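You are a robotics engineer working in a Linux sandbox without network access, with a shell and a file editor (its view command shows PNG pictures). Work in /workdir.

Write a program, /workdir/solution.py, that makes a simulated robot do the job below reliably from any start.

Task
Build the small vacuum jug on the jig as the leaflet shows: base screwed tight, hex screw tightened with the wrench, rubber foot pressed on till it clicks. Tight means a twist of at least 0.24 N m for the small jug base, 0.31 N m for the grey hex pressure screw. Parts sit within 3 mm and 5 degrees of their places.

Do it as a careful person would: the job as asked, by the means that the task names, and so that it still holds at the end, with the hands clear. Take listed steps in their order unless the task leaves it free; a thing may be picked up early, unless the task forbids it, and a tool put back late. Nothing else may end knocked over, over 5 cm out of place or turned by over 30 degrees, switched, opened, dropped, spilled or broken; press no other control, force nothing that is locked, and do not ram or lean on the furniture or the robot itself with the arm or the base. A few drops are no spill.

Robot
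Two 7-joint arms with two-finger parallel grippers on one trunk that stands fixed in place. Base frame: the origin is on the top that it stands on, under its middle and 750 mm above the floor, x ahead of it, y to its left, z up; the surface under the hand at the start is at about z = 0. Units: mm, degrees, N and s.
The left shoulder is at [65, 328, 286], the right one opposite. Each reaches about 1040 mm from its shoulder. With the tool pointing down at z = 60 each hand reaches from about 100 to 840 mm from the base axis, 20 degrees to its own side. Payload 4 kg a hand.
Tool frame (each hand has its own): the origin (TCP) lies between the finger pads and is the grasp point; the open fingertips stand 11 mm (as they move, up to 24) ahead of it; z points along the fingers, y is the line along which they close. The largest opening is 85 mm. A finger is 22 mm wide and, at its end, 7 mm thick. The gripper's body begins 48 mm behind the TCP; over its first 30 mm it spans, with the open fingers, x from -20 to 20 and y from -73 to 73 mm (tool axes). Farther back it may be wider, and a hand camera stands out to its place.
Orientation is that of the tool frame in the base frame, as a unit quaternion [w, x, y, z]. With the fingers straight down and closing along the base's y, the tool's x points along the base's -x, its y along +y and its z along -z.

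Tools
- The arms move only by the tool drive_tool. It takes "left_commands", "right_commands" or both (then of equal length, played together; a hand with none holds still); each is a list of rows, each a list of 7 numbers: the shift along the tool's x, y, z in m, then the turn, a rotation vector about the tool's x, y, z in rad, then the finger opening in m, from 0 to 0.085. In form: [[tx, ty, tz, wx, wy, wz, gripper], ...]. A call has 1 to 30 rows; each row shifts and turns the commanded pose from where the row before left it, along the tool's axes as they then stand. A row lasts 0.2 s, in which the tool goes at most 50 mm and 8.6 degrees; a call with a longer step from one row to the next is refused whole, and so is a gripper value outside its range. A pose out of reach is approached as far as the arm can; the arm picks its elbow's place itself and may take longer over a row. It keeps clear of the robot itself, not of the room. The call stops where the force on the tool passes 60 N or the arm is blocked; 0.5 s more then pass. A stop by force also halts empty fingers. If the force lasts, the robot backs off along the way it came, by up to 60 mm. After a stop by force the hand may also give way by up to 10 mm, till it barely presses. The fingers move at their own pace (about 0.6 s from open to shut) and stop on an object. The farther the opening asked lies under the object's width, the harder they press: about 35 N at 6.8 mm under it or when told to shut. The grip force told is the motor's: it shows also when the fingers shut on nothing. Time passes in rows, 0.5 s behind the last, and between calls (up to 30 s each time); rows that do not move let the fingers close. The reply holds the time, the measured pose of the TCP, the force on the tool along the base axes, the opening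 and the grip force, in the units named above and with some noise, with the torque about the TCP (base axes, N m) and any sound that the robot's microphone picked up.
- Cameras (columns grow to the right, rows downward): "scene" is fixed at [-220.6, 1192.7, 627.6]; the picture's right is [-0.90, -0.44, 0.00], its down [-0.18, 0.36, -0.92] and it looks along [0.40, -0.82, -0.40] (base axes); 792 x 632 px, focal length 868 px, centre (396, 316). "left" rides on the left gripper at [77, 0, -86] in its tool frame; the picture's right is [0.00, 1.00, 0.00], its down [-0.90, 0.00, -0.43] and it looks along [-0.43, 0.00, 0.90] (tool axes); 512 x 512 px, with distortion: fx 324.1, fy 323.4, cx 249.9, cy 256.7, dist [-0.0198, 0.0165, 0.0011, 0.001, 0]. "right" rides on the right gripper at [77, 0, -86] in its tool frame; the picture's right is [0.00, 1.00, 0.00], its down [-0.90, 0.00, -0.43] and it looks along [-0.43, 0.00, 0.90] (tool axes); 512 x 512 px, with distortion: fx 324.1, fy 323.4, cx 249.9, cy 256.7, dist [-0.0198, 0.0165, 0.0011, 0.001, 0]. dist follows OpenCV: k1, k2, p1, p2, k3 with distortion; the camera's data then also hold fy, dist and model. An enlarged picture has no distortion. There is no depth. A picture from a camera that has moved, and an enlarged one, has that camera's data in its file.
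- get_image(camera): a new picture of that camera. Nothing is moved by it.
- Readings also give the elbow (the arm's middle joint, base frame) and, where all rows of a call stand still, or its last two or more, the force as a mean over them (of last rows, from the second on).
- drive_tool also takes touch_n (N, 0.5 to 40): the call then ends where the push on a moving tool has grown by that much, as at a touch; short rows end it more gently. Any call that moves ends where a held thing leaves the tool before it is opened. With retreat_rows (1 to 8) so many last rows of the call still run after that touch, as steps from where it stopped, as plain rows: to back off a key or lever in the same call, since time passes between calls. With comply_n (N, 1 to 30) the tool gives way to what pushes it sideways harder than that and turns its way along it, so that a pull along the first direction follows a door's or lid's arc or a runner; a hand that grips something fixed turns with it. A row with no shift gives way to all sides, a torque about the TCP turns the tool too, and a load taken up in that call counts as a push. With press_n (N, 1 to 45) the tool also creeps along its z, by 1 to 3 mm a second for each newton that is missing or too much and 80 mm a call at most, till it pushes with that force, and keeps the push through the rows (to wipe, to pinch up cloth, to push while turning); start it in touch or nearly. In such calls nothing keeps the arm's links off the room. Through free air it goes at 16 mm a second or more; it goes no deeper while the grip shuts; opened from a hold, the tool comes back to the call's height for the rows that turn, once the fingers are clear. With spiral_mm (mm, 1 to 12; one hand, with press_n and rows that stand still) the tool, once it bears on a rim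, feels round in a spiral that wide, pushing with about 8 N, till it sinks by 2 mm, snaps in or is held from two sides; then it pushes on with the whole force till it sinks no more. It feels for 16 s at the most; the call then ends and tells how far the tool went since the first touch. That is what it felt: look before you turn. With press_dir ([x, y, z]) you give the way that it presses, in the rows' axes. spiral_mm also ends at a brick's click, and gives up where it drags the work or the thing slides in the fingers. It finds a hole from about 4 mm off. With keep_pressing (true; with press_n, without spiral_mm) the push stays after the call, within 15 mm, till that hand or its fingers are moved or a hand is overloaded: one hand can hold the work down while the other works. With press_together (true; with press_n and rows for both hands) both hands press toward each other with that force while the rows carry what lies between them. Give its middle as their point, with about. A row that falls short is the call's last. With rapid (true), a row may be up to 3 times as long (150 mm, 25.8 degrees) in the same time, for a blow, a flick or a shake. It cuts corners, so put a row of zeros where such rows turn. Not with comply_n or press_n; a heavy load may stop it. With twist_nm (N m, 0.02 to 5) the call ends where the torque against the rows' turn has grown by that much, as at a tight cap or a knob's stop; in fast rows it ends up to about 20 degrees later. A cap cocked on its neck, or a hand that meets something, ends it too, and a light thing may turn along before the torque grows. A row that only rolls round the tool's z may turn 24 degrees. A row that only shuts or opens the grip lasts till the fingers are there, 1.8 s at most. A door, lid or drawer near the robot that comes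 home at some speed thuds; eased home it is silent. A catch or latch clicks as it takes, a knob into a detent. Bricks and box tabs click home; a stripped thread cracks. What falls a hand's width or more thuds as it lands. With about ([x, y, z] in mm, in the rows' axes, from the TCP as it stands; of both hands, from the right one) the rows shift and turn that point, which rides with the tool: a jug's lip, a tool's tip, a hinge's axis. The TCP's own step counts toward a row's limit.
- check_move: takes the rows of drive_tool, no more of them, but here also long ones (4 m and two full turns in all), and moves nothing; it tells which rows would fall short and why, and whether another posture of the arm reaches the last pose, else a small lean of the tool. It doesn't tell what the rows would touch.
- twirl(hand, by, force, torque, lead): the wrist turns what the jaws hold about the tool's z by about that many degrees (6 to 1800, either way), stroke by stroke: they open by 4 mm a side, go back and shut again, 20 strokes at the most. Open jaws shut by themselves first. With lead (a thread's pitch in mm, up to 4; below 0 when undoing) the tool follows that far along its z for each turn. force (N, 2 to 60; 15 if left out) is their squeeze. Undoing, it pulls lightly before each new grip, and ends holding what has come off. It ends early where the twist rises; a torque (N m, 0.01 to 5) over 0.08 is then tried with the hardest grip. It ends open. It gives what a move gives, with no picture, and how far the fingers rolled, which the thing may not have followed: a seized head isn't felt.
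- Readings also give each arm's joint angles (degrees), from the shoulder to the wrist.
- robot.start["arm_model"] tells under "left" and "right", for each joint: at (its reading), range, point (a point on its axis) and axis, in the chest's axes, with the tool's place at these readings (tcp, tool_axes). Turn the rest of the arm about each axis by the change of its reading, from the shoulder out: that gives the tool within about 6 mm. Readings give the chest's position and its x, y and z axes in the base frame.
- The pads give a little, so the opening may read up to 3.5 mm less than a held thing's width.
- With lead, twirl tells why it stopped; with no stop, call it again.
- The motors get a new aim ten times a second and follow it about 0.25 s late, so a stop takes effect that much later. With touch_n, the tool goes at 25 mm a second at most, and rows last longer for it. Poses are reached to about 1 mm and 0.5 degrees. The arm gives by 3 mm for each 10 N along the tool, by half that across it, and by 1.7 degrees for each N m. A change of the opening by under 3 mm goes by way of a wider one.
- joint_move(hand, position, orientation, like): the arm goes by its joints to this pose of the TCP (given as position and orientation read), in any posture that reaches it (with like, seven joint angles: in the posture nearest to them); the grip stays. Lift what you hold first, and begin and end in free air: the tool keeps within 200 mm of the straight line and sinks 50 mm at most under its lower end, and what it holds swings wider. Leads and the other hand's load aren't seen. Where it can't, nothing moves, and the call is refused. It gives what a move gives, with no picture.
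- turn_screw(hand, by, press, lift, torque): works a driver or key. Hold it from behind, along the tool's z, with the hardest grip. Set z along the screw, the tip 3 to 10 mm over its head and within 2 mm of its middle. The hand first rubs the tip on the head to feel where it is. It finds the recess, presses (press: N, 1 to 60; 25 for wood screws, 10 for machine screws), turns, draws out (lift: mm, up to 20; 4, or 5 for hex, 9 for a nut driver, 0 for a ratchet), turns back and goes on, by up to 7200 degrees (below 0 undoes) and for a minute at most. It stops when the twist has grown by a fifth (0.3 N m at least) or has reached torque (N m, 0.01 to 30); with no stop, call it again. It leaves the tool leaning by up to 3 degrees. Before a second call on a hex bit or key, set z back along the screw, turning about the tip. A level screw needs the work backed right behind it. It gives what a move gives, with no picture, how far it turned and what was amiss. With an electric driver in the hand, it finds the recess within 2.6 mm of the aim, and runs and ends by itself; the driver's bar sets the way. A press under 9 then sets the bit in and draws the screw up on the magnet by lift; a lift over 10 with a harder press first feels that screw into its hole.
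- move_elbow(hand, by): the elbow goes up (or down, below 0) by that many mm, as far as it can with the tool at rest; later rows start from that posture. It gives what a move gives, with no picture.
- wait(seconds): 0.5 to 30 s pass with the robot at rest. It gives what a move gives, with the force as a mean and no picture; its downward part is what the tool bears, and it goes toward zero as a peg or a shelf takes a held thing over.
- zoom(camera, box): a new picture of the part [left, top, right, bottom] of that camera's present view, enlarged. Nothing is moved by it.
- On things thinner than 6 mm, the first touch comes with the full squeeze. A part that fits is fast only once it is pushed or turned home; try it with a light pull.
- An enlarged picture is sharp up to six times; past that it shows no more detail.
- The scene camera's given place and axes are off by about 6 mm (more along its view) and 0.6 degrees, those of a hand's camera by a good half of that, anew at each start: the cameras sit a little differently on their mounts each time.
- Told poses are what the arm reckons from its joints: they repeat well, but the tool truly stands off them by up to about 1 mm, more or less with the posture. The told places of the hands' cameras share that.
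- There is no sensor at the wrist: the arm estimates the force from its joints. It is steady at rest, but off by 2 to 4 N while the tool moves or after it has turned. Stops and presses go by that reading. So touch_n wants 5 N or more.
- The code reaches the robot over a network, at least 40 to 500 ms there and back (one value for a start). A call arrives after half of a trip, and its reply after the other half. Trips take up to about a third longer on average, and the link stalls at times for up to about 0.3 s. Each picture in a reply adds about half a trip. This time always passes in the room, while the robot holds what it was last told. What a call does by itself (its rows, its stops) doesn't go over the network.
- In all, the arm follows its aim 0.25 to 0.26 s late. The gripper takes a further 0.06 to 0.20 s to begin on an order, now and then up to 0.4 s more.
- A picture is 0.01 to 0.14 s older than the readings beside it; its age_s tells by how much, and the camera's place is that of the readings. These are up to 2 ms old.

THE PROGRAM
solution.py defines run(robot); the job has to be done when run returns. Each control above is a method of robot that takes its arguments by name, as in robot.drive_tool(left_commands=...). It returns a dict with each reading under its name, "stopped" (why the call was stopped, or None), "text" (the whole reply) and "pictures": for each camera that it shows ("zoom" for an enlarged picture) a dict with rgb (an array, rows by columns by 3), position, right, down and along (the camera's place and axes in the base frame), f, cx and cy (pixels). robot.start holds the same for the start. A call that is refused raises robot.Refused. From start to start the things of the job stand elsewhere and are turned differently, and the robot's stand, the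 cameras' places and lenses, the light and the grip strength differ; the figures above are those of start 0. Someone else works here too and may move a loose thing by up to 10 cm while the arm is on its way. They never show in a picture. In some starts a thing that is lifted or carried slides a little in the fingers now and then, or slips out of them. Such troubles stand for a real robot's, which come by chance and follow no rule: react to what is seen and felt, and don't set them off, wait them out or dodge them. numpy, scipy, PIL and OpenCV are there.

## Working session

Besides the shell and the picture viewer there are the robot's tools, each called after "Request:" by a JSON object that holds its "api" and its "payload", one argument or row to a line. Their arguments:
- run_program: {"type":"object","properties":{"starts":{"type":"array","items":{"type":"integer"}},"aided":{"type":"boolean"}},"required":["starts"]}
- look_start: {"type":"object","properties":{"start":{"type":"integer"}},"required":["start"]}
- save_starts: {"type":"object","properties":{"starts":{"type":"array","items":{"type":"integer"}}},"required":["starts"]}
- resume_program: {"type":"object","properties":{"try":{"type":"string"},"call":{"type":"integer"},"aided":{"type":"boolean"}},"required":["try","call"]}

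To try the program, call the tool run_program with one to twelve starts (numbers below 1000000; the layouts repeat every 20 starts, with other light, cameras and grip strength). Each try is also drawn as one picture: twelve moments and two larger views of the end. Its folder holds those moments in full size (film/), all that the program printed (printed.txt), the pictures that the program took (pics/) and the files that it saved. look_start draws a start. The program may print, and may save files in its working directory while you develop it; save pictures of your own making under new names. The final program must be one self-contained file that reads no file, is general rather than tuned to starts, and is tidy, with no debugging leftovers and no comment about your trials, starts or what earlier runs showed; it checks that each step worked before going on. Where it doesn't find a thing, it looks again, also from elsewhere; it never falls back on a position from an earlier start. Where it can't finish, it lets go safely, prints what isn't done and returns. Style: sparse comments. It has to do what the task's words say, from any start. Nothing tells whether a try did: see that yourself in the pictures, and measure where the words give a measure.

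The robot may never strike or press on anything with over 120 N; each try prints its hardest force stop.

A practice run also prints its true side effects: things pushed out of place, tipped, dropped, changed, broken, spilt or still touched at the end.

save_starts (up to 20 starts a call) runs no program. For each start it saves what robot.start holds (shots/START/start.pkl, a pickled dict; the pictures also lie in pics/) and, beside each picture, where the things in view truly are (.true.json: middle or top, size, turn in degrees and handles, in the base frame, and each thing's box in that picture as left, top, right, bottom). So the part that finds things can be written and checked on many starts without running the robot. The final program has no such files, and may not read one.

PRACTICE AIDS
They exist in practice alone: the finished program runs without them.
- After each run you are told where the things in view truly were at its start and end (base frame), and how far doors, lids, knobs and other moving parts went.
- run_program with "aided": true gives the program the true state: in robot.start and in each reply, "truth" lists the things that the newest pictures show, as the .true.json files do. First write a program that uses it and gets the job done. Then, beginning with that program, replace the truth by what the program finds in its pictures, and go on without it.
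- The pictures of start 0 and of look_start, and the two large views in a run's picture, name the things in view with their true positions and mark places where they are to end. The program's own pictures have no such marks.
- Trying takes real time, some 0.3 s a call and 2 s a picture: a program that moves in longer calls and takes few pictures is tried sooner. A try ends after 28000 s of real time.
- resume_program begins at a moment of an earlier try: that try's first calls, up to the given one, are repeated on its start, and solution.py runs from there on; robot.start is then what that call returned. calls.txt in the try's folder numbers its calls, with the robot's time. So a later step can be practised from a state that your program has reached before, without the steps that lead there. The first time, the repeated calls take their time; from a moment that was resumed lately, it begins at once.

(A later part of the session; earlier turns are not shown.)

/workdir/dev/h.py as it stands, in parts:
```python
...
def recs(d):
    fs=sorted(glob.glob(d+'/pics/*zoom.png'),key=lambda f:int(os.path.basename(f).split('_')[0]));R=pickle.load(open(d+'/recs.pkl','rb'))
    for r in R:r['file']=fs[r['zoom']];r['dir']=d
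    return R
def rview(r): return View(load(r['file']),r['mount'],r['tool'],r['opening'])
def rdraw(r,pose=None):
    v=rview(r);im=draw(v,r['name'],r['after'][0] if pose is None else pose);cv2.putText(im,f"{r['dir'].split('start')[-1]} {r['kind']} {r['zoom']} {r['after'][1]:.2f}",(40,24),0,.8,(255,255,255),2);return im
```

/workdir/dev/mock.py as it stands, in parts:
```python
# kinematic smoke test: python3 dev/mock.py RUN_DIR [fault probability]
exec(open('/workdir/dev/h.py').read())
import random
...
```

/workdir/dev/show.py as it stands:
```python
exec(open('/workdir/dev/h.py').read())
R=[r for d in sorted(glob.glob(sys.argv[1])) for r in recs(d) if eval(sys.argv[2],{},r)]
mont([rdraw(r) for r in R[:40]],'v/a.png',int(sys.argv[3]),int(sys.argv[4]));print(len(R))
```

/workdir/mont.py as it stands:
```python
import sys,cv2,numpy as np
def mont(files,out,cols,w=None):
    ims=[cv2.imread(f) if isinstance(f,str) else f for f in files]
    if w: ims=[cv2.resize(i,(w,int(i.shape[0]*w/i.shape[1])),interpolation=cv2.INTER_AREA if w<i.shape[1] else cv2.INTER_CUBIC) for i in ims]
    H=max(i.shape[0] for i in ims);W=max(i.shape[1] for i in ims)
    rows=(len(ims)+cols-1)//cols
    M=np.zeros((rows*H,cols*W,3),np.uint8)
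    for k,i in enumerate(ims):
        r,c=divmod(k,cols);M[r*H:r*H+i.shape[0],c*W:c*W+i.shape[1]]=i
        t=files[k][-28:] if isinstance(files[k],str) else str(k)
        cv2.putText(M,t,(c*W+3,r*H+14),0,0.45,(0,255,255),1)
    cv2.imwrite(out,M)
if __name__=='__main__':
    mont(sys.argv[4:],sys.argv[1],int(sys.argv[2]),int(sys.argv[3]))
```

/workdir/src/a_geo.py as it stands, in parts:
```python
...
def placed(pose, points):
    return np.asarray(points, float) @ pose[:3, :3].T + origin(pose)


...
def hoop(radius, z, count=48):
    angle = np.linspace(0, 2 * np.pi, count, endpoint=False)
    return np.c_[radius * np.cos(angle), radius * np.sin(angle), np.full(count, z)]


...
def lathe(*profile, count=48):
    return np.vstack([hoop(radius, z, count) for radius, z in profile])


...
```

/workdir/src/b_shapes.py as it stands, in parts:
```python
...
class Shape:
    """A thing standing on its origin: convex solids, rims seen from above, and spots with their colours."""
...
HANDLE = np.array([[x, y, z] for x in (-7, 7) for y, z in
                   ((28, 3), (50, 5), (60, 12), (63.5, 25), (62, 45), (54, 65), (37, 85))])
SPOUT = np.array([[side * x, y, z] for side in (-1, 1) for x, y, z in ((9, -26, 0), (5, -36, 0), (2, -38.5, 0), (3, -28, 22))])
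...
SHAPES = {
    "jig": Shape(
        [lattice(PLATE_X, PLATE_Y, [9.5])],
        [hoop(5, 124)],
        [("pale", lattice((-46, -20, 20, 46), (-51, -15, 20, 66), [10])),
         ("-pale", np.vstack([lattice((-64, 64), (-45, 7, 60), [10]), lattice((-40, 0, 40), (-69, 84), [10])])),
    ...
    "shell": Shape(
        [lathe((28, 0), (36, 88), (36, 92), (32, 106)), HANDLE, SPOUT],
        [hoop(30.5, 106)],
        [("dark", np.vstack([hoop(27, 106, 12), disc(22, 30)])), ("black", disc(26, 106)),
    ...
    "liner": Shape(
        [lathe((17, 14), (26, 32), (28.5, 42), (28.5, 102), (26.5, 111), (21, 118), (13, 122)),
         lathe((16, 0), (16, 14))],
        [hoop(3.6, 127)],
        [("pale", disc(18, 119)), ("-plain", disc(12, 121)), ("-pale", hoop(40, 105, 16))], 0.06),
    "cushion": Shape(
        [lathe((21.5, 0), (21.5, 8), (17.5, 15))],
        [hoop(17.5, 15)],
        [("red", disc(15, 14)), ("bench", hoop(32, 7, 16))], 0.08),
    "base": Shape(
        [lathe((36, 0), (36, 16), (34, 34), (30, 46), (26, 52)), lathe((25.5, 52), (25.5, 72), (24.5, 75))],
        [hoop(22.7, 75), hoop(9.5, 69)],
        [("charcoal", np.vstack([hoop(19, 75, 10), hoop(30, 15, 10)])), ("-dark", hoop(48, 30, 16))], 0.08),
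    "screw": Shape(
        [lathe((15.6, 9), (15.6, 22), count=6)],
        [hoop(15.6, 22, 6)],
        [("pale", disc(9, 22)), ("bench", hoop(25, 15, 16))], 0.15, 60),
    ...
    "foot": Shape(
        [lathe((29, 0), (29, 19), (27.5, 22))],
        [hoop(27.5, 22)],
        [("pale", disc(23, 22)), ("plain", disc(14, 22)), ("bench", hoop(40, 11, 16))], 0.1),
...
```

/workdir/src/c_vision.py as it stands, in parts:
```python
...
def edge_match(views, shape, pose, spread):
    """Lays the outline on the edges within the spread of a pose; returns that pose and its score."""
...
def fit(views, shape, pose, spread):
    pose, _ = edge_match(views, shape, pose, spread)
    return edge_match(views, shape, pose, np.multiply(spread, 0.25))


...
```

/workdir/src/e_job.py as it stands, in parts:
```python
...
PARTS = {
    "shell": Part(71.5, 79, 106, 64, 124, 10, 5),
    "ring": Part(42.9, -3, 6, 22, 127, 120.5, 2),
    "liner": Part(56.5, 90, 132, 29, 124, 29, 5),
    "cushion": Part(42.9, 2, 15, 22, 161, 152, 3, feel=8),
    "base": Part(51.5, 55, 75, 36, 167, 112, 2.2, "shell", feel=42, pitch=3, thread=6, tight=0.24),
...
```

Request:
{"api": "run_program", "payload": {
  "starts": [20,21,25,37],
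  "aided": true
}}

```text
start 20: the program ran to its end; ended at 768 s after 378 calls; force stops 0; side effects: none; picture: runs/021_start20/film.png
truly, at the start (base frame, mm): small jug shell middle [295.0, 240.0, 53.0], turned 17.0 degrees; small seal ring middle [385.0, 486.0, 37.0], turned -90.0 degrees; small glass liner middle [378.0, 275.0, 29.0], turned -174.0 degrees; red rubber cushion middle [485.0, 370.0, 7.0], turned 145.0 degrees; small jug base middle [294.0, -4.0, 38.0], turned -98.0 degrees; grey hex pressure screw middle [272.0, -89.0, 11.0], turned 160.0 degrees; grey rubber foot middle [397.0, -298.0, 11.0], turned -42.0 degrees; bench socket wrench middle [448.0, -107.0, 36.0], turned -91.0 degrees; leaflet middle [593.0, 79.0, 133.0], turned -89.0 degrees
truly, at the end (base frame, mm): small jug shell middle [324.0, 152.0, 63.0], turned -92.0 degrees; small seal ring middle [325.0, 140.0, 26.0], turned -143.0 degrees; small glass liner middle [324.0, 140.0, 95.0], turned 90.0 degrees; red rubber cushion middle [325.0, 141.0, 159.0], turned 95.0 degrees; small jug base middle [324.0, 140.0, 144.0], turned -81.0 degrees; grey rubber foot middle [324.0, 140.0, 185.0], turned 18.0 degrees
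The jug is built.
cpu 33 []

start 21: the program ran to its end; ended at 761 s after 387 calls; force stops 0; side effects: none; picture: runs/021_start21/film.png
truly, at the start (base frame, mm): small jug shell middle [379.0, 82.0, 53.0], turned 41.0 degrees; small seal ring middle [385.0, 286.0, 37.0], turned -90.0 degrees; small glass liner middle [498.0, 293.0, 66.0], turned 16.0 degrees; red rubber cushion middle [291.0, 266.0, 7.0], turned 124.0 degrees; small jug base middle [181.0, -60.0, 38.0], turned 53.0 degrees; grey hex pressure screw middle [299.0, -450.0, 11.0], turned 169.0 degrees; grey rubber foot middle [170.0, -334.0, 11.0], turned 17.0 degrees; bench socket wrench middle [401.0, -274.0, 36.0], turned -119.0 degrees; leaflet middle [609.0, -134.0, 133.0], turned -87.0 degrees; box of cushions middle [655.0, 410.0, 30.0], turned -85.0 degrees
truly, at the end (base frame, mm): small jug shell middle [325.0, -48.0, 63.0], turned -92.0 degrees; small seal ring middle [325.0, -60.0, 26.0], turned -146.0 degrees; small glass liner middle [324.0, -60.0, 95.0], turned -48.0 degrees; red rubber cushion middle [325.0, -61.0, 159.0], turned 98.0 degrees; small jug base middle [324.0, -60.0, 144.0], turned 32.0 degrees; grey rubber foot middle [324.0, -60.0, 185.0], turned -23.0 degrees; bench socket wrench middle [401.0, -275.0, 36.0], turned 61.0 degrees
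The jug is built.
cpu 36 []

start 25: the program ran to its end; ended at 730 s after 393 calls; force stops 0; side effects: none; picture: runs/021_start25/film.png
truly, at the start (base frame, mm): small jug shell middle [152.0, 97.0, 53.0], turned 150.0 degrees; small seal ring middle [385.0, 286.0, 37.0], turned -90.0 degrees; small glass liner middle [358.0, 112.0, 66.0], turned 72.0 degrees; red rubber cushion middle [217.0, 1.0, 7.0], turned 174.0 degrees; small jug base middle [201.0, -240.0, 38.0], turned 109.0 degrees; grey hex pressure screw middle [198.0, -445.0, 11.0], turned -151.0 degrees; grey rubber foot middle [199.0, -86.0, 11.0], turned -27.0 degrees; leaflet middle [566.0, -76.0, 133.0], turned -85.0 degrees; bench socket wrench middle [334.0, -274.0, 36.0], turned -98.0 degrees
truly, at the end (base frame, mm): small jug shell middle [324.0, -48.0, 63.0], turned -92.0 degrees; small seal ring middle [325.0, -60.0, 26.0], turned -125.0 degrees; small glass liner middle [325.0, -60.0, 95.0], turned 51.0 degrees; small jug base middle [324.0, -60.0, 144.0], turned 135.0 degrees; grey rubber foot middle [324.0, -60.0, 185.0], turned -47.0 degrees; bench socket wrench middle [334.0, -275.0, 36.0], turned 83.0 degrees
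The jug is built.
cpu 41 ['moved shell 51', 'search shell', 'slide screw [2 0 3 2]']

start 37: the program ran to its end; ended at 699 s after 364 calls; force stops 0; side effects: none; picture: runs/021_start37/film.png
truly, at the start (base frame, mm): small jug shell middle [81.0, 208.0, 53.0], turned -115.0 degrees; small seal ring middle [335.0, 536.0, 37.0], turned -90.0 degrees; small glass liner middle [297.0, 352.0, 66.0], turned -177.0 degrees; red rubber cushion middle [199.0, 418.0, 7.0], turned 48.0 degrees; small jug base middle [84.0, -163.0, 38.0], turned 14.0 degrees; grey hex pressure screw middle [98.0, 41.0, 11.0], turned 88.0 degrees; grey rubber foot middle [336.0, -216.0, 11.0], turned -43.0 degrees; leaflet middle [558.0, 238.0, 133.0], turned -90.0 degrees; bench socket wrench middle [406.0, 6.0, 36.0], turned -92.0 degrees
truly, at the end (base frame, mm): small jug shell middle [274.0, 202.0, 63.0], turned -92.0 degrees; small seal ring middle [275.0, 190.0, 26.0], turned -155.0 degrees; small glass liner middle [274.0, 190.0, 95.0], turned 139.0 degrees; small jug base middle [274.0, 190.0, 144.0], turned 39.0 degrees; grey rubber foot middle [274.0, 189.0, 185.0], turned -3.0 degrees
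The jug is built.
cpu 35 []
```

View /workdir/runs/021_start20/film.png

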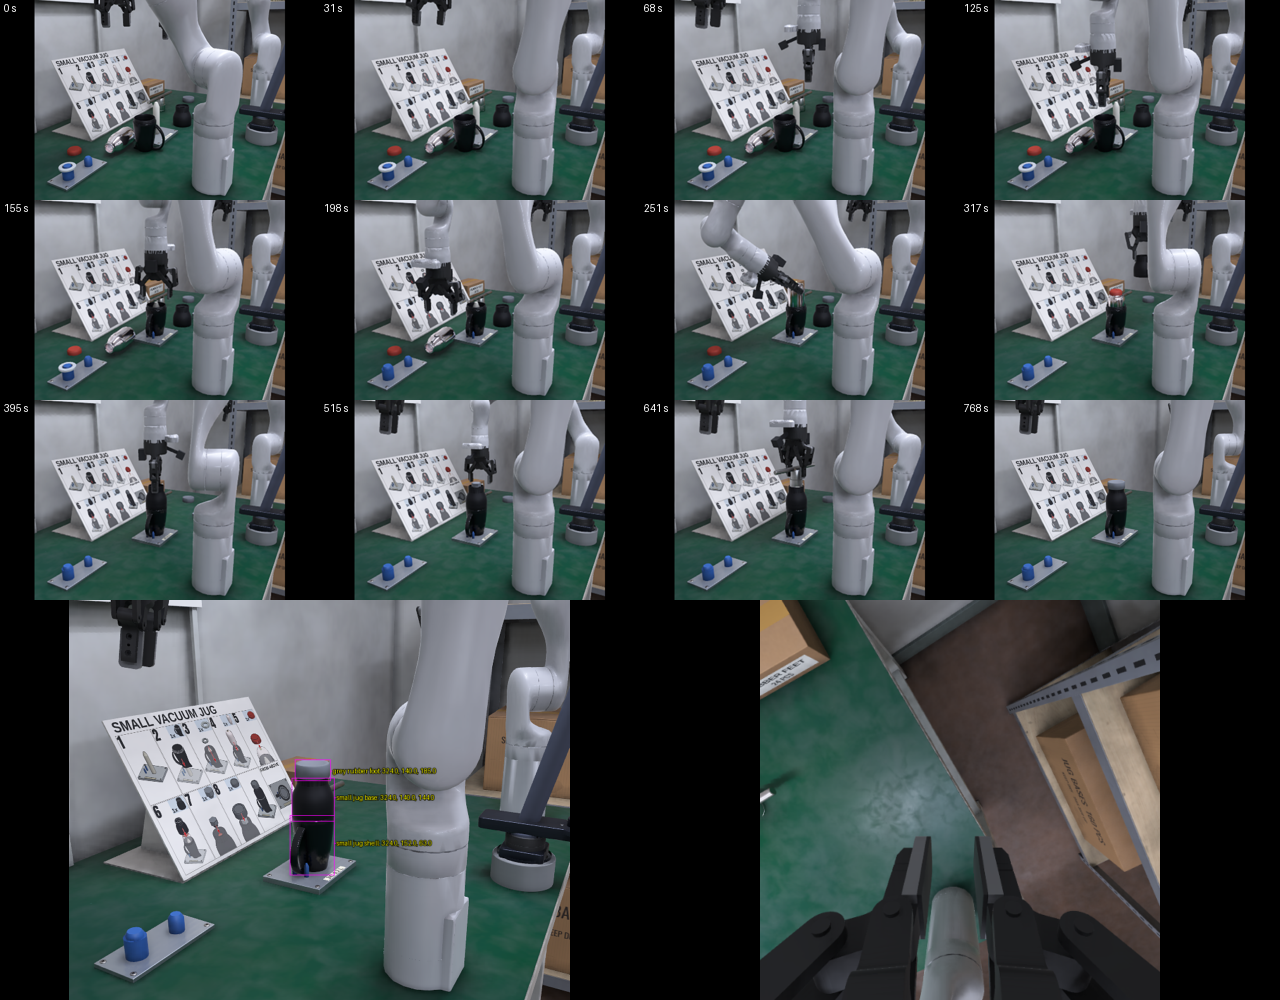

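```bash
cd /workdir; cp solution.py dev/sol_021.py; grep -v ' spot \| jig ' runs/021_start20/log.txt | cut -c1-170 | sed -n '14,200p' | grep -v 'picked\|plan \|sight'
```

```text
[91 220s]  ! ['r16: touch'] [509.1, 496.4, 40.6] F [-0.2, -0.9, -0.7] Mz 0.03 op 55.6
[92 221s]  ! ['r2: touch'] [509.4, 496.9, 40.5] F [-0.1, -1.1, 0.5] Mz 0.02 op 55.6
[103 243s] inhand liner [325.0 139.9 153.9] y-120.3 0.24[ -0.0  -0.0 -14.4   0.0   0.0] 0.26[  0.6  -0.1 -14.4   0.0   0.0] used [-14.4] Tlin[325, 139, 221] y98 t1 z154 z
[107 255s] lowered liner True [ 0.6  0.9 -4.3] Tlin[326, 140, 106] y98 t0 z40
[121 283s] inhand cushion [324.7 139.0 190.5] y-40.2 0.30[-0.7  0.8 -1.4  0.0  0.0] 0.22[-1.6  0.4  0.0  0.0  0.0] used [0.0] Tcus[325, 139, 198] y105 t0 z191 z# 28
[125 291s]   ! ['r15: touch'] [324.9, 141.0, 175.8] F [-0.3, -1.5, 0.8] Mz -0.1 op 42.0
[125 291s] lowered cushion True [ 0.6  0.3 -0.2] Tcus[325, 141, 160] y105 t0 z152
[133 304s]   ! ['r16: touch'] [324.6, 140.2, 191.2] F [0.0, 0.5, 0.3] Mz -0.26 op 7.2
[133 304s] top cushion 152.4 Tcus[325, 140, 159] y105 t0 z152
[142 320s] inhand base [279.5 178.1 197.2] y19.9 0.26[-0.2  0.2 -0.5  0.0  0.0] 0.26[-0.4  0.3  0.0  0.0  0.0] used [0.0] Tbas[279, 179, 235] y-78 t0 z197 z# 31
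[147 332s]   ! ['r17: touch'] [325.8, 139.8, 187.3] F [1.2, 2.2, 1.0] Mz -0.26 op 51.6
[147 332s] lowered base True [ 0.8 -0.2 -0.2] Tbas[325, 141, 150] y-78 t0 z112
[155 345s]   ! ['r15: touch'] [324.2, 139.4, 209.6] F [0.4, 1.6, 2.1] Mz -0.07 op 42.0
[155 345s] top base 112.7 Tbas[325, 141, 150] y-78 t0 z112
[167 370s] stroke base 0.03 Tbas[325, 140, 148] y42 t0 z110 
[179 396s] stroke base 0.0 Tbas[324, 140, 146] y162 t0 z108 
[184 414s]   ! ['r5: twist'] [325.1, 139.1, 182.6] F [0.2, -2.1, -1.7] Mz 0.31 op 51.2
[193 425s] stroke base 0.52 Tbas[324, 140, 144] y-81 t0 z106 
[196 432s]   ! ['r16: touch'] [324.8, 139.5, 203.4] F [-1.2, 0.4, 0.8] Mz 0.08 op 42.4
[196 432s] top base 106.5 Tbas[324, 140, 144] y-81 t0 z106
[206 450s] inhand screw [294.0 165.5 211.6] y19.9 0.29[-0.3  0.4 -0.1  0.0  0.5] 0.29[-0.4  0.4  0.0  0.0  0.0] used [0.0] Tscr[293, 167, 223] y-160 t0 z212 z# 35
[211 460s]   ! ['r17: touch'] [324.5, 138.8, 206.2] F [0.0, 0.9, 0.1] Mz 0.07 op 26.8
[211 460s] lowered screw True [ 0.4 -0.2 -0.5] Tscr[323, 140, 182] y-160 t0 z171
[219 473s]   ! ['r16: touch'] [324.1, 138.9, 217.0] F [0.1, 0.7, 2.3] Mz 0.03 op 4.8
[219 473s] top screw 171.2 Tscr[324, 140, 182] y-160 t0 z171
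[232 496s] stroke screw 0.12 Tscr[324, 139, 180] y-36 t0 z169 
[245 527s] inhand wrench [371.2 101.0 221.7] y84.6 0.41[ 0.0  0.0  0.5 -0.0  0.1] 0.46[ 1.2 -0.2  0.0  0.0 -0.1] used [-0.0] Twre[371, 100, 258] y-95 t0 z222 z# 40
[250 535s]   ! ['r6: touch'] [323.9, 141.8, 246.0] F [-1.5, 0.0, -1.7] Mz -0.01 op 36.0
[253 541s]   ! ['r16: touch'] [324.5, 140.6, 230.3] F [-1.0, 0.2, -1.0] Mz 0.07 op 36.0
[253 541s] lowered wrench True [-0.0 -0.6 -0.1] Twre[324, 140, 211] y-96 t0 z175
[269 569s] stroke wrench -0.16 Twre[324, 140, 211] y121 t0 z175 Tscr[324, 140, 180] y-178 t0 z169
[280 593s] stroke wrench 0.1 Twre[324, 140, 211] y-59 t0 z175 Tscr[324, 140, 179] y2 t0 z168
[291 616s] stroke wrench 0.16 Twre[324, 140, 211] y122 t0 z175 Tscr[324, 140, 178] y-177 t0 z167
[295 629s]   ! ['r5: twist'] [323.9, 140.6, 230.6] F [0.1, -0.7, -1.4] Mz -0.05 op 36.0
[310 645s] stroke wrench 0.28 Twre[324, 140, 211] y81 t0 z176 Tscr[324, 140, 178] y143 t0 z167
[314 654s]   ! ['r3: twist'] [324.4, 141.4, 230.5] F [0.5, 0.3, -0.1] Mz -0.16 op 36.4
[329 670s] stroke wrench 0.48 Twre[324, 140, 211] y56 t0 z176 Tscr[324, 140, 178] y118 t0 z167
[337 689s]  ! ['r16: touch'] [448.4, -106.3, 53.9] F [-1.7, -0.9, -2.0] Mz 0.06 op 36.0
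[338 691s]  ! ['r2: touch'] [448.4, -106.3, 53.9] F [0.3, 0.2, -2.8] Mz 0.03 op 36.0
[346 705s]   ! ['r18: touch'] [324.0, 140.3, 212.9] F [1.1, 1.6, 1.4] Mz 0.06 op 7.2
[346 705s] top screw 167.1 Tscr[324, 140, 178] y118 t0 z167
[356 726s] inhand foot [298.9  92.9 219.5] y59.8 0.16[-1.1 -0.6 -0.6  0.0  0.0] 0.16[-1.7 -0.7  0.0  0.0  0.0] used [0.0] Tfoo[299, 94, 231] y17 t0 z219 z# 51
[361 736s] lowered foot True [ 0.7  0.6 -0.6] Tfoo[324, 139, 185] y18 t0 z174
[369 748s]   ! ['r16: touch'] [323.4, 140.0, 219.7] F [-0.4, 0.6, 2.6] Mz -0.16 op 20.0
[369 748s] top foot 174.2 Tfoo[324, 139, 185] y18 t0 z174
[370 750s]   ! ['heard: snap'] [322.5, 139.8, 239.2] F [-0.5, -0.7, -0.4] Mz -0.23 op 20.0
[373 756s]   ! ['r15: touch'] [323.7, 139.3, 219.6] F [-1.3, -1.7, 1.3] Mz 0.03 op 20.0
[373 756s] top foot 174.1 Tfoo[324, 140, 185] y18 t0 z174
```

```bash
cd /workdir && grep -h 'heard' runs/021_*/log.txt runs/019_*/log.txt | cut -c1-120; grep -h 'stroke' runs/021_*/log.txt | awk '{printf "%s %s; ", $4,$5}'; echo; grep -h 'inhand' runs/021_*/log.txt | sed 's/.*inhand //; s/\[[^]]*\] y[^ ]* //; s/ T.*//' | sort; python3 dev/show.py 'runs/021_*' "name in ('foot','liner') and (kind=='hand' or dir[-2:] in ('20','21'))" 6 325
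```

```text
[370 750s]   ! ['heard: snap'] [322.5, 139.8, 239.2] F [-0.5, -0.7, -0.4] Mz -0.23 op 20.0
[380 745s]   ! ['heard: snap'] [324.6, -61.6, 239.9] F [1.3, -0.7, -1.1] Mz 0.04 op 19.5
[383 710s]   ! ['heard: snap'] [323.3, -60.2, 240.2] F [0.8, 1.4, -0.6] Mz -0.12 op 20.0
[357 683s]   ! ['heard: snap'] [272.2, 189.4, 239.2] F [0.8, 0.9, -1.4] Mz -0.03 op 20.0
base 0.03; base 0.0; base 0.52; screw 0.12; wrench -0.16; wrench 0.1; wrench 0.16; wrench 0.28; wrench 0.48; base 0.03; base 0.02; base 0.34; base 0.52; screw 0.02; wrench 0.02; wrench 0.0; wrench 0.01; wrench 0.29; wrench 0.36; wrench 0.6; base 0.01; base 0.02; base 0.53; screw -0.04; wrench 0.02; wrench 0.14; wrench 0.12; wrench 0.25; wrench 1.3; base 0.02; base 0.02; base 0.42; screw -0.02; wrench 0.06; wrench 0.08; wrench 0.07; wrench 0.19; wrench 0.52; 
base 0.22[-0.2  0.2  0.1  0.0  0.0] 0.28[0.2 0.5 0.0 0.0 0.0] used [-0.0]
base 0.25[ 0.5 -0.4 -1.2  0.0  0.0] 0.15[-1.0 -0.1  0.0  0.0  0.0] used [0.0]
base 0.26[ 0.1  0.1 -3.7  0.0  0.0] 0.26[ 0.1  0.1 -3.7  0.0  0.0] used [-3.7]
base 0.26[-0.2  0.2 -0.5  0.0  0.0] 0.26[-0.4  0.3  0.0  0.0  0.0] used [0.0]
cushion 0.24[ 0.0  0.1 -1.7  0.0  0.0] 0.18[-1.6 -0.3  0.0  0.0  0.0] used [0.0]
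cushion 0.25[-0.1 -0.2 -2.3  0.0  0.0] 0.20[-2.2 -0.5  0.0  0.0  0.0] used [-0.0]
cushion 0.30[-0.7  0.8 -1.4  0.0  0.0] 0.22[-1.6  0.4  0.0  0.0  0.0] used [0.0]
cushion 0.46[-0.1  0.2 -0.9  0.0  0.0] 0.40[-1.2  0.1  0.0  0.0  0.0] used [-0.0]
foot 0.16[-1.1 -0.6 -0.6  0.0  0.0] 0.16[-1.7 -0.7  0.0  0.0  0.0] used [0.0]
foot 0.21[-0.7 -0.2 -0.5  0.0  0.0] 0.23[-1.1 -1.0  0.0  0.0  0.0] used [0.0]
foot 0.22[ 0.3  0.4 -1.5  0.0  0.0] 0.19[-2.0  0.3  0.0  0.0  0.0] used [0.0]
foot 0.47[ 0.2 -0.2 -0.9  0.0  0.0] 0.25[-1.4 -0.6  0.0  0.0  0.0] used [-0.0]
liner 0.17[ 0.9 -0.7 -4.1  0.0  0.0] 0.15[ 0.7 -0.8 -4.1  0.0  0.0] used [-4.1]
liner 0.24[ -0.0  -0.0 -14.4   0.0   0.0] 0.26[  0.6  -0.1 -14.4   0.0   0.0] used [-14.4]
liner 0.26[ 0.7 -0.4  2.4  0.0  0.0] 0.21[ 0.6 -0.5  0.0  0.0  0.0] used [0.0]
liner 0.28[-0.5  0.6  1.5  0.0  0.0] 0.24[-0.7  0.6  0.0  0.0  0.0] used [0.0]
ring 0.12[-0.0  0.0  4.2  0.0  0.0] 0.23[ 1.1 -1.1  0.0  0.0  0.0] used [0.0]
ring 0.13[ 0.1 -0.0  4.2  0.0  0.0] 0.22[ 1.3 -1.4  0.0  0.0  0.0] used [0.0]
ring 0.34[-0.4  0.6 -1.2  0.0  0.0] 0.31[-1.5  0.6  0.0  0.0  0.0] used [0.0]
ring 0.35[-0.4  0.6  0.2  0.0  0.0] 0.36[-0.2  0.6  0.0  0.0  0.0] used [0.0]
screw 0.11[ 0.5 -0.1 -4.0 -0.0  0.6] 0.24[ 0.4 -0.9 -4.0 -0.0 -0.4] used [-4.0]
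screw 0.24[ 0.4  0.4 -0.1 -0.0  0.2] 0.28[ 0.3  0.7  0.0  0.0 -0.1] used [0.0]
screw 0.26[ 0.6 -0.3 -2.0  0.0  1.1] 0.20[-1.2  0.1  0.0  0.0  1.6] used [0.0]
screw 0.29[-0.3  0.4 -0.1  0.0  0.5] 0.29[-0.4  0.4  0.0  0.0  0.0] used [0.0]
shell 0.16[-0.4  0.2 -0.6 -0.0 -0.8] 0.20[-0.7 -0.3  0.0  0.0  0.0] used [0.0]
shell 0.19[-1.2 -0.2  0.3 -0.0  1.2] 0.28[-1.0 -0.9  0.0 -0.0  0.4] used [-0.0]
shell 0.22[ 0.7  0.2  0.1 -0.0  1.0] 0.26[0.7 0.7 0.0 0.0 1.4] used [0.0]
shell 0.24[-1.2  0.2 -0.7  0.0 -0.1] 0.30[-1.8  0.4  0.0  0.0 -0.9] used [0.0]
wrench 0.32[-0.3  0.3  0.6 -0.0 -0.6] 0.40[ 1.0  0.5  0.0  0.0 -0.4] used [0.0]
wrench 0.33[ 0.1  0.1 -0.2 -0.0 -0.2] 0.34[-0.0  0.0  0.0  0.0 -0.2] used [0.0]
wrench 0.33[ 0.5  0.5 -1.6 -0.0  0.2] 0.35[-0.4  0.3  0.0  0.0  0.0] used [0.0]
wrench 0.41[ 0.0  0.0  0.5 -0.0  0.1] 0.46[ 1.2 -0.2  0.0  0.0 -0.1] used [-0.0]
18
```

View /workdir/v/a.png

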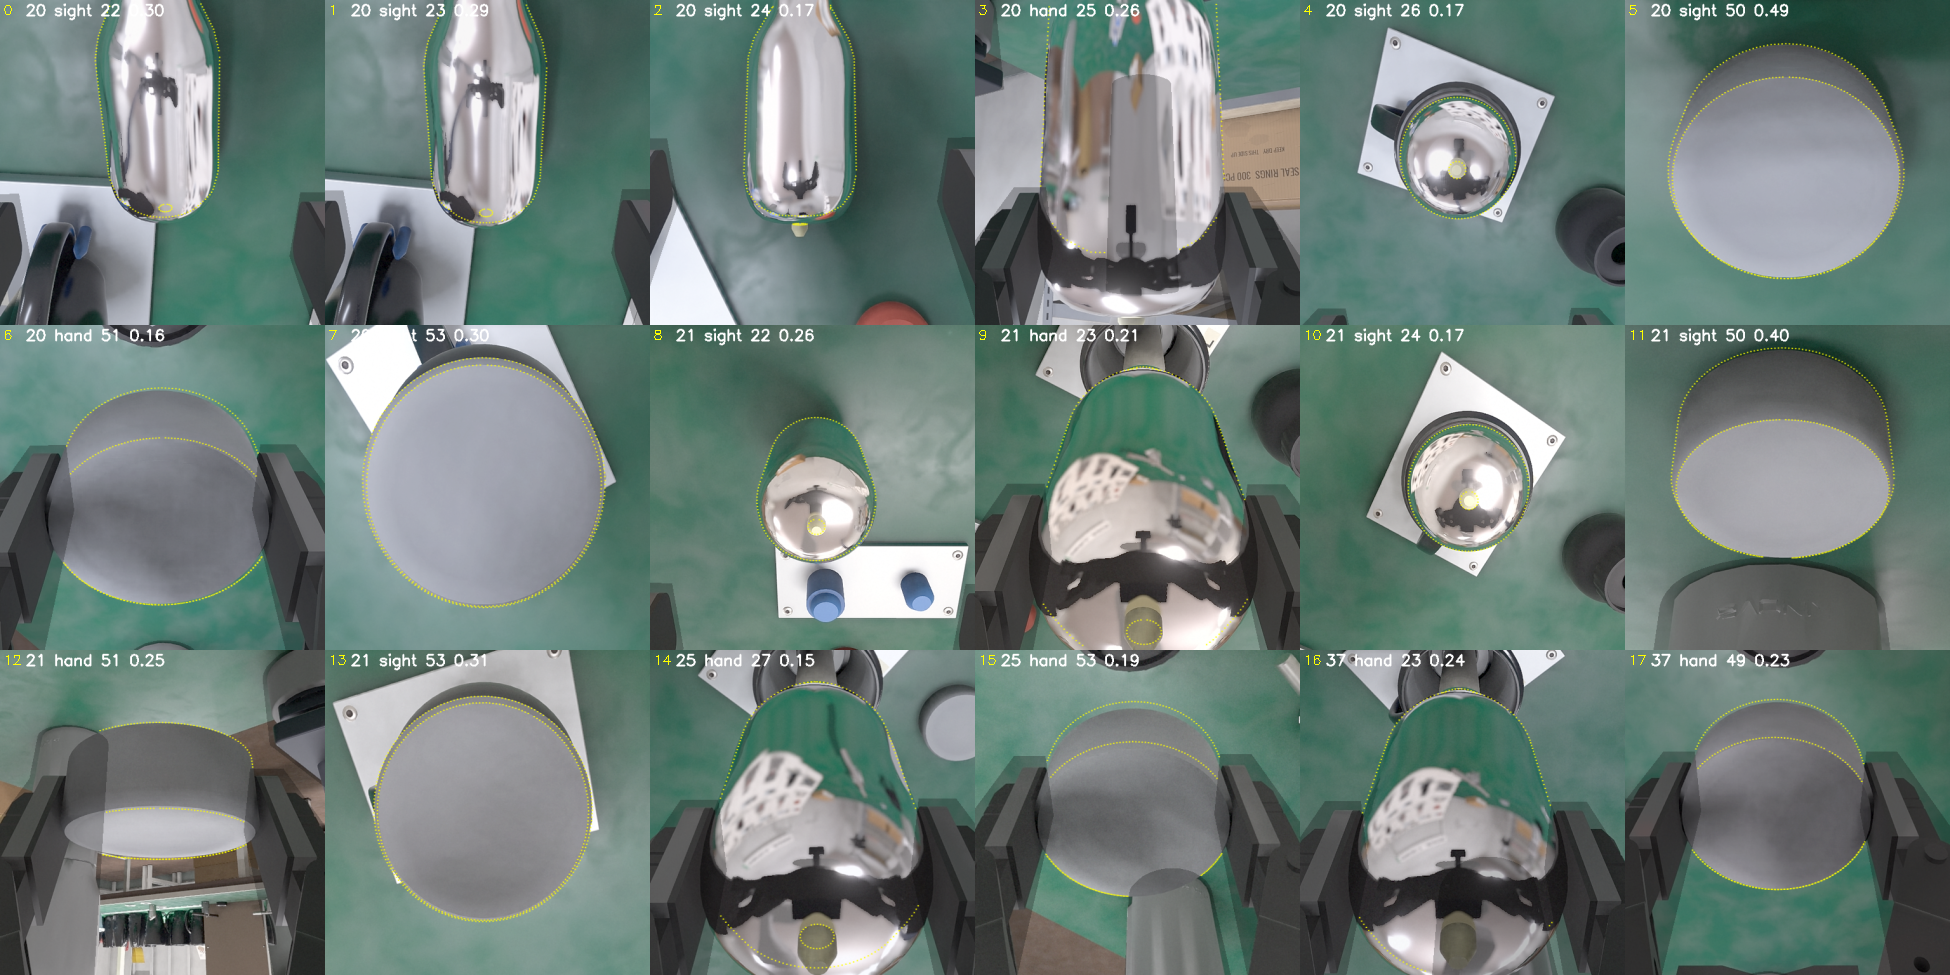

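```bash
cd /workdir && cat > dev/tune.py <<'E'
exec(open('/workdir/dev/h.py').read())
M={
'ring':([21.5,21.5,12.25,6,0],lambda p:Shape([lathe((p[0],p[4]),(p[1],p[3]))],[hoop(p[2],p[3])],[])),
'cushion':([21.5,21.5,8,17.5,15,0],lambda p:Shape([lathe((p[0],p[5]),(p[1],p[2]),(p[3],p[4]))],[hoop(p[3],p[4])],[])),
'foot':([29,29,19,27.5,22,29,0],lambda p:Shape([lathe((p[0],p[6]),(p[5],6),(p[1],p[2]),(p[3],p[4]))],[hoop(p[3],p[4])],[])),
'screw':([15.6,9,22],lambda p:Shape([lathe((p[0],p[1]),(p[0],p[2]),count=6)],[hoop(p[0],p[2],6)],[],0,60)),
'base':([36,36,34,30,25.5,24.5,75,22.7,9.5,69,0],lambda p:Shape([lathe((p[0],p[10]),(p[1],16),(p[2],34),(p[3],46),(26,52)),lathe((p[4],52),(p[4],72),(p[5],p[6]))],[hoop(p[7],p[6]),hoop(p[8],p[9])],[])),
'shell':([28,36,88,36,92,32,106,30.5],lambda p:Shape([lathe((p[0],0),(p[1],p[2]),(p[3],p[4]),(p[5],p[6])),HANDLE,SPOUT],[hoop(p[7],p[6])],[],0,360)),
'liner':([17,26,28.5,42,108,26.5,116,21,122,13,125,16,2.5,132],lambda p:Shape([lathe((p[0],14),(p[1],32),(p[2],p[3]),(p[2],p[4]),(p[5],p[6]),(p[7],p[8]),(p[9],p[10])),lathe((p[11],0),(p[11],14))],[hoop(p[12],p[13])],[])),
}
R=[r for g in sys.argv[2:] for d in sorted(glob.glob(g)) if os.path.exists(d+'/recs.pkl') for r in recs(d)]
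for n in sys.argv[1].split(','):
    p,mk=M[n];p=np.array(p,float);data=[]
    for r in R:
        t=r['true']
        if r['name']!=n or not t: continue
        pose=r['before'].copy() if r['kind']=='hand' else r['after'][0].copy()
        c=placed(pose,[0,11 if n=='shell' else 0,PARTS[n].height/2])
        if norm(c[:2]-t['centre'][:2])>3.5 or abs(c[2]-t['centre'][2])>1.3 or (n=='ring' and pose[2,3]<30): continue
        data.append([rview(r),pose,r['kind']])
    sp=lambda k:[k,k,0,0,0,k if mk(p).period else 0]
    def total(p):
        S=mk(p);return np.mean([edge_match([v],S,q,[.5,.5,0,0,0,0])[1] for v,q,_ in data])
    for d in data:d[1]=fit([d[0]],mk(p),d[1],sp(2))[0]
    best=first=total(p)
    for step in (1,.5,.5,.25,.25):
        for i in range(len(p)):
            for s in (step,-step):
                moved=False
                while True:
                    q=p.copy();q[i]+=s;v=total(q)
                    if v<=best+3e-4:break
                    p,best,moved=q,v,True
                if moved:break
        for d in data:d[1]=fit([d[0]],mk(p),d[1],sp(1))[0]
        best=total(p)
    print(n,len(data),sum(d[2]=='hand' for d in data),round(first,3),round(best,3),p,flush=True)
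E
export OMP_NUM_THREADS=1 OPENBLAS_NUM_THREADS=1; (timeout 560 python3 dev/tune.py ring,cushion,foot,screw,shell 'runs/019_*' 'runs/021_*' &  timeout 560 python3 dev/tune.py base,liner 'runs/019_*' 'runs/021_*'; wait)
```

```text
ring 15 7 0.271 0.314 [22.5  21.25 12.25  5.75 -1.5 ]
cushion 18 6 0.222 0.453 [21.5 21.5  9.  17.  14.  -1. ]
foot 12 4 0.321 0.398 [28.5  29.   18.75 27.25 21.75 29.    0.25]
screw 23 5 0.305 0.442 [15.35 11.   22.  ]
base 28 6 0.264 0.397 [35.75 35.75 34.75 30.   25.5  24.75 76.   22.7   9.5  69.    4.75]
liner 24 8 0.206 0.304 [ 17.5   26.    28.5   45.5  104.75  25.5  116.    20.75 121.    11.   125.    16.5    2.   131.25]
shell 29 7 0.241 0.327 [ 27.   35.   88.   36.   95.   30.5 107.   31. ]
```

```bash
cd /workdir && python3 - <<'E'
def sub(f,a,b):
    s=open(f).read(); assert s.count(a)==1,(f,a); open(f,'w').write(s.replace(a,b))
S='src/b_shapes.py'
sub(S,"lathe((28, 0), (36, 88), (36, 92), (32, 106))","lathe((27, 0), (35.5, 88), (36, 95), (31.5, 106.5))")
sub(S,"[hoop(30.5, 106)]","[hoop(31, 106.5)]")
sub(S,"""[lathe((17, 14), (26, 32), (28.5, 42), (28.5, 102), (26.5, 111), (21, 118), (13, 122)),
         lathe((16, 0), (16, 14))],
        [hoop(3.6, 127)]""","""[lathe((17.5, 14), (26, 32), (28.5, 45), (28.5, 105), (25.5, 116), (21, 121), (11, 125)),
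         lathe((16.5, 0), (16.5, 14))],
        [hoop(2, 131.5)]""")
sub(S,"""[lathe((21.5, 0), (21.5, 8), (17.5, 15))],
        [hoop(17.5, 15)]""","""[lathe((21.5, -0.5), (21.5, 9.5), (17, 14.5))],
        [hoop(17, 14.5)]""")
sub(S,"lathe((36, 0), (36, 16), (34, 34), (30, 46), (26, 52)), lathe((25.5, 52), (25.5, 72), (24.5, 75))","lathe((34, 0), (35.7, 4), (35.7, 16), (34.7, 34), (30, 46), (26, 52)),\n         lathe((25.5, 52), (25.5, 72), (24.7, 75.7))")
sub(S,"hoop(22.7, 75)","hoop(22.7, 75.7)")
sub(S,"[lathe((15.6, 9), (15.6, 22), count=6)],\n        [hoop(15.6, 22, 6)]","[lathe((15.4, 11), (15.4, 22), count=6)],\n        [hoop(15.4, 22, 6)]")
sub(S,"[lathe((29, 0), (29, 19), (27.5, 22))],\n        [hoop(27.5, 22)]","[lathe((28.5, 0.3), (29, 6), (29, 19), (27.2, 21.8))],\n        [hoop(27.2, 21.8)]")
E
cat > dev/show2.py <<'E'
exec(open('/workdir/dev/h.py').read())
R=[r for d in sorted(glob.glob(sys.argv[1])) for r in recs(d) if eval(sys.argv[2],{},r)]
ims=[]
for r in R[:40]:
    v=rview(r);S=SHAPES[r['name']];r['after']=fit([v],S,r['before'] if r['kind']=='hand' else r['after'][0],[2.5,2.5,0,0,0,3 if S.period else 0]);ims.append(rdraw(r))
mont(ims,'v/a.png',int(sys.argv[3]),int(sys.argv[4]));print(len(R))
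E
python3 dev/show2.py 'runs/021_*' "(name=='ring' and (kind=='hand' or dir[-2:]=='20')) or (name=='liner' and dir[-2:]=='20' and zoom in (24,25)) or (kind=='hand' and dir[-2:]=='25' and name not in ('wrench','ring','foot'))" 4 490
```

```text
12
```

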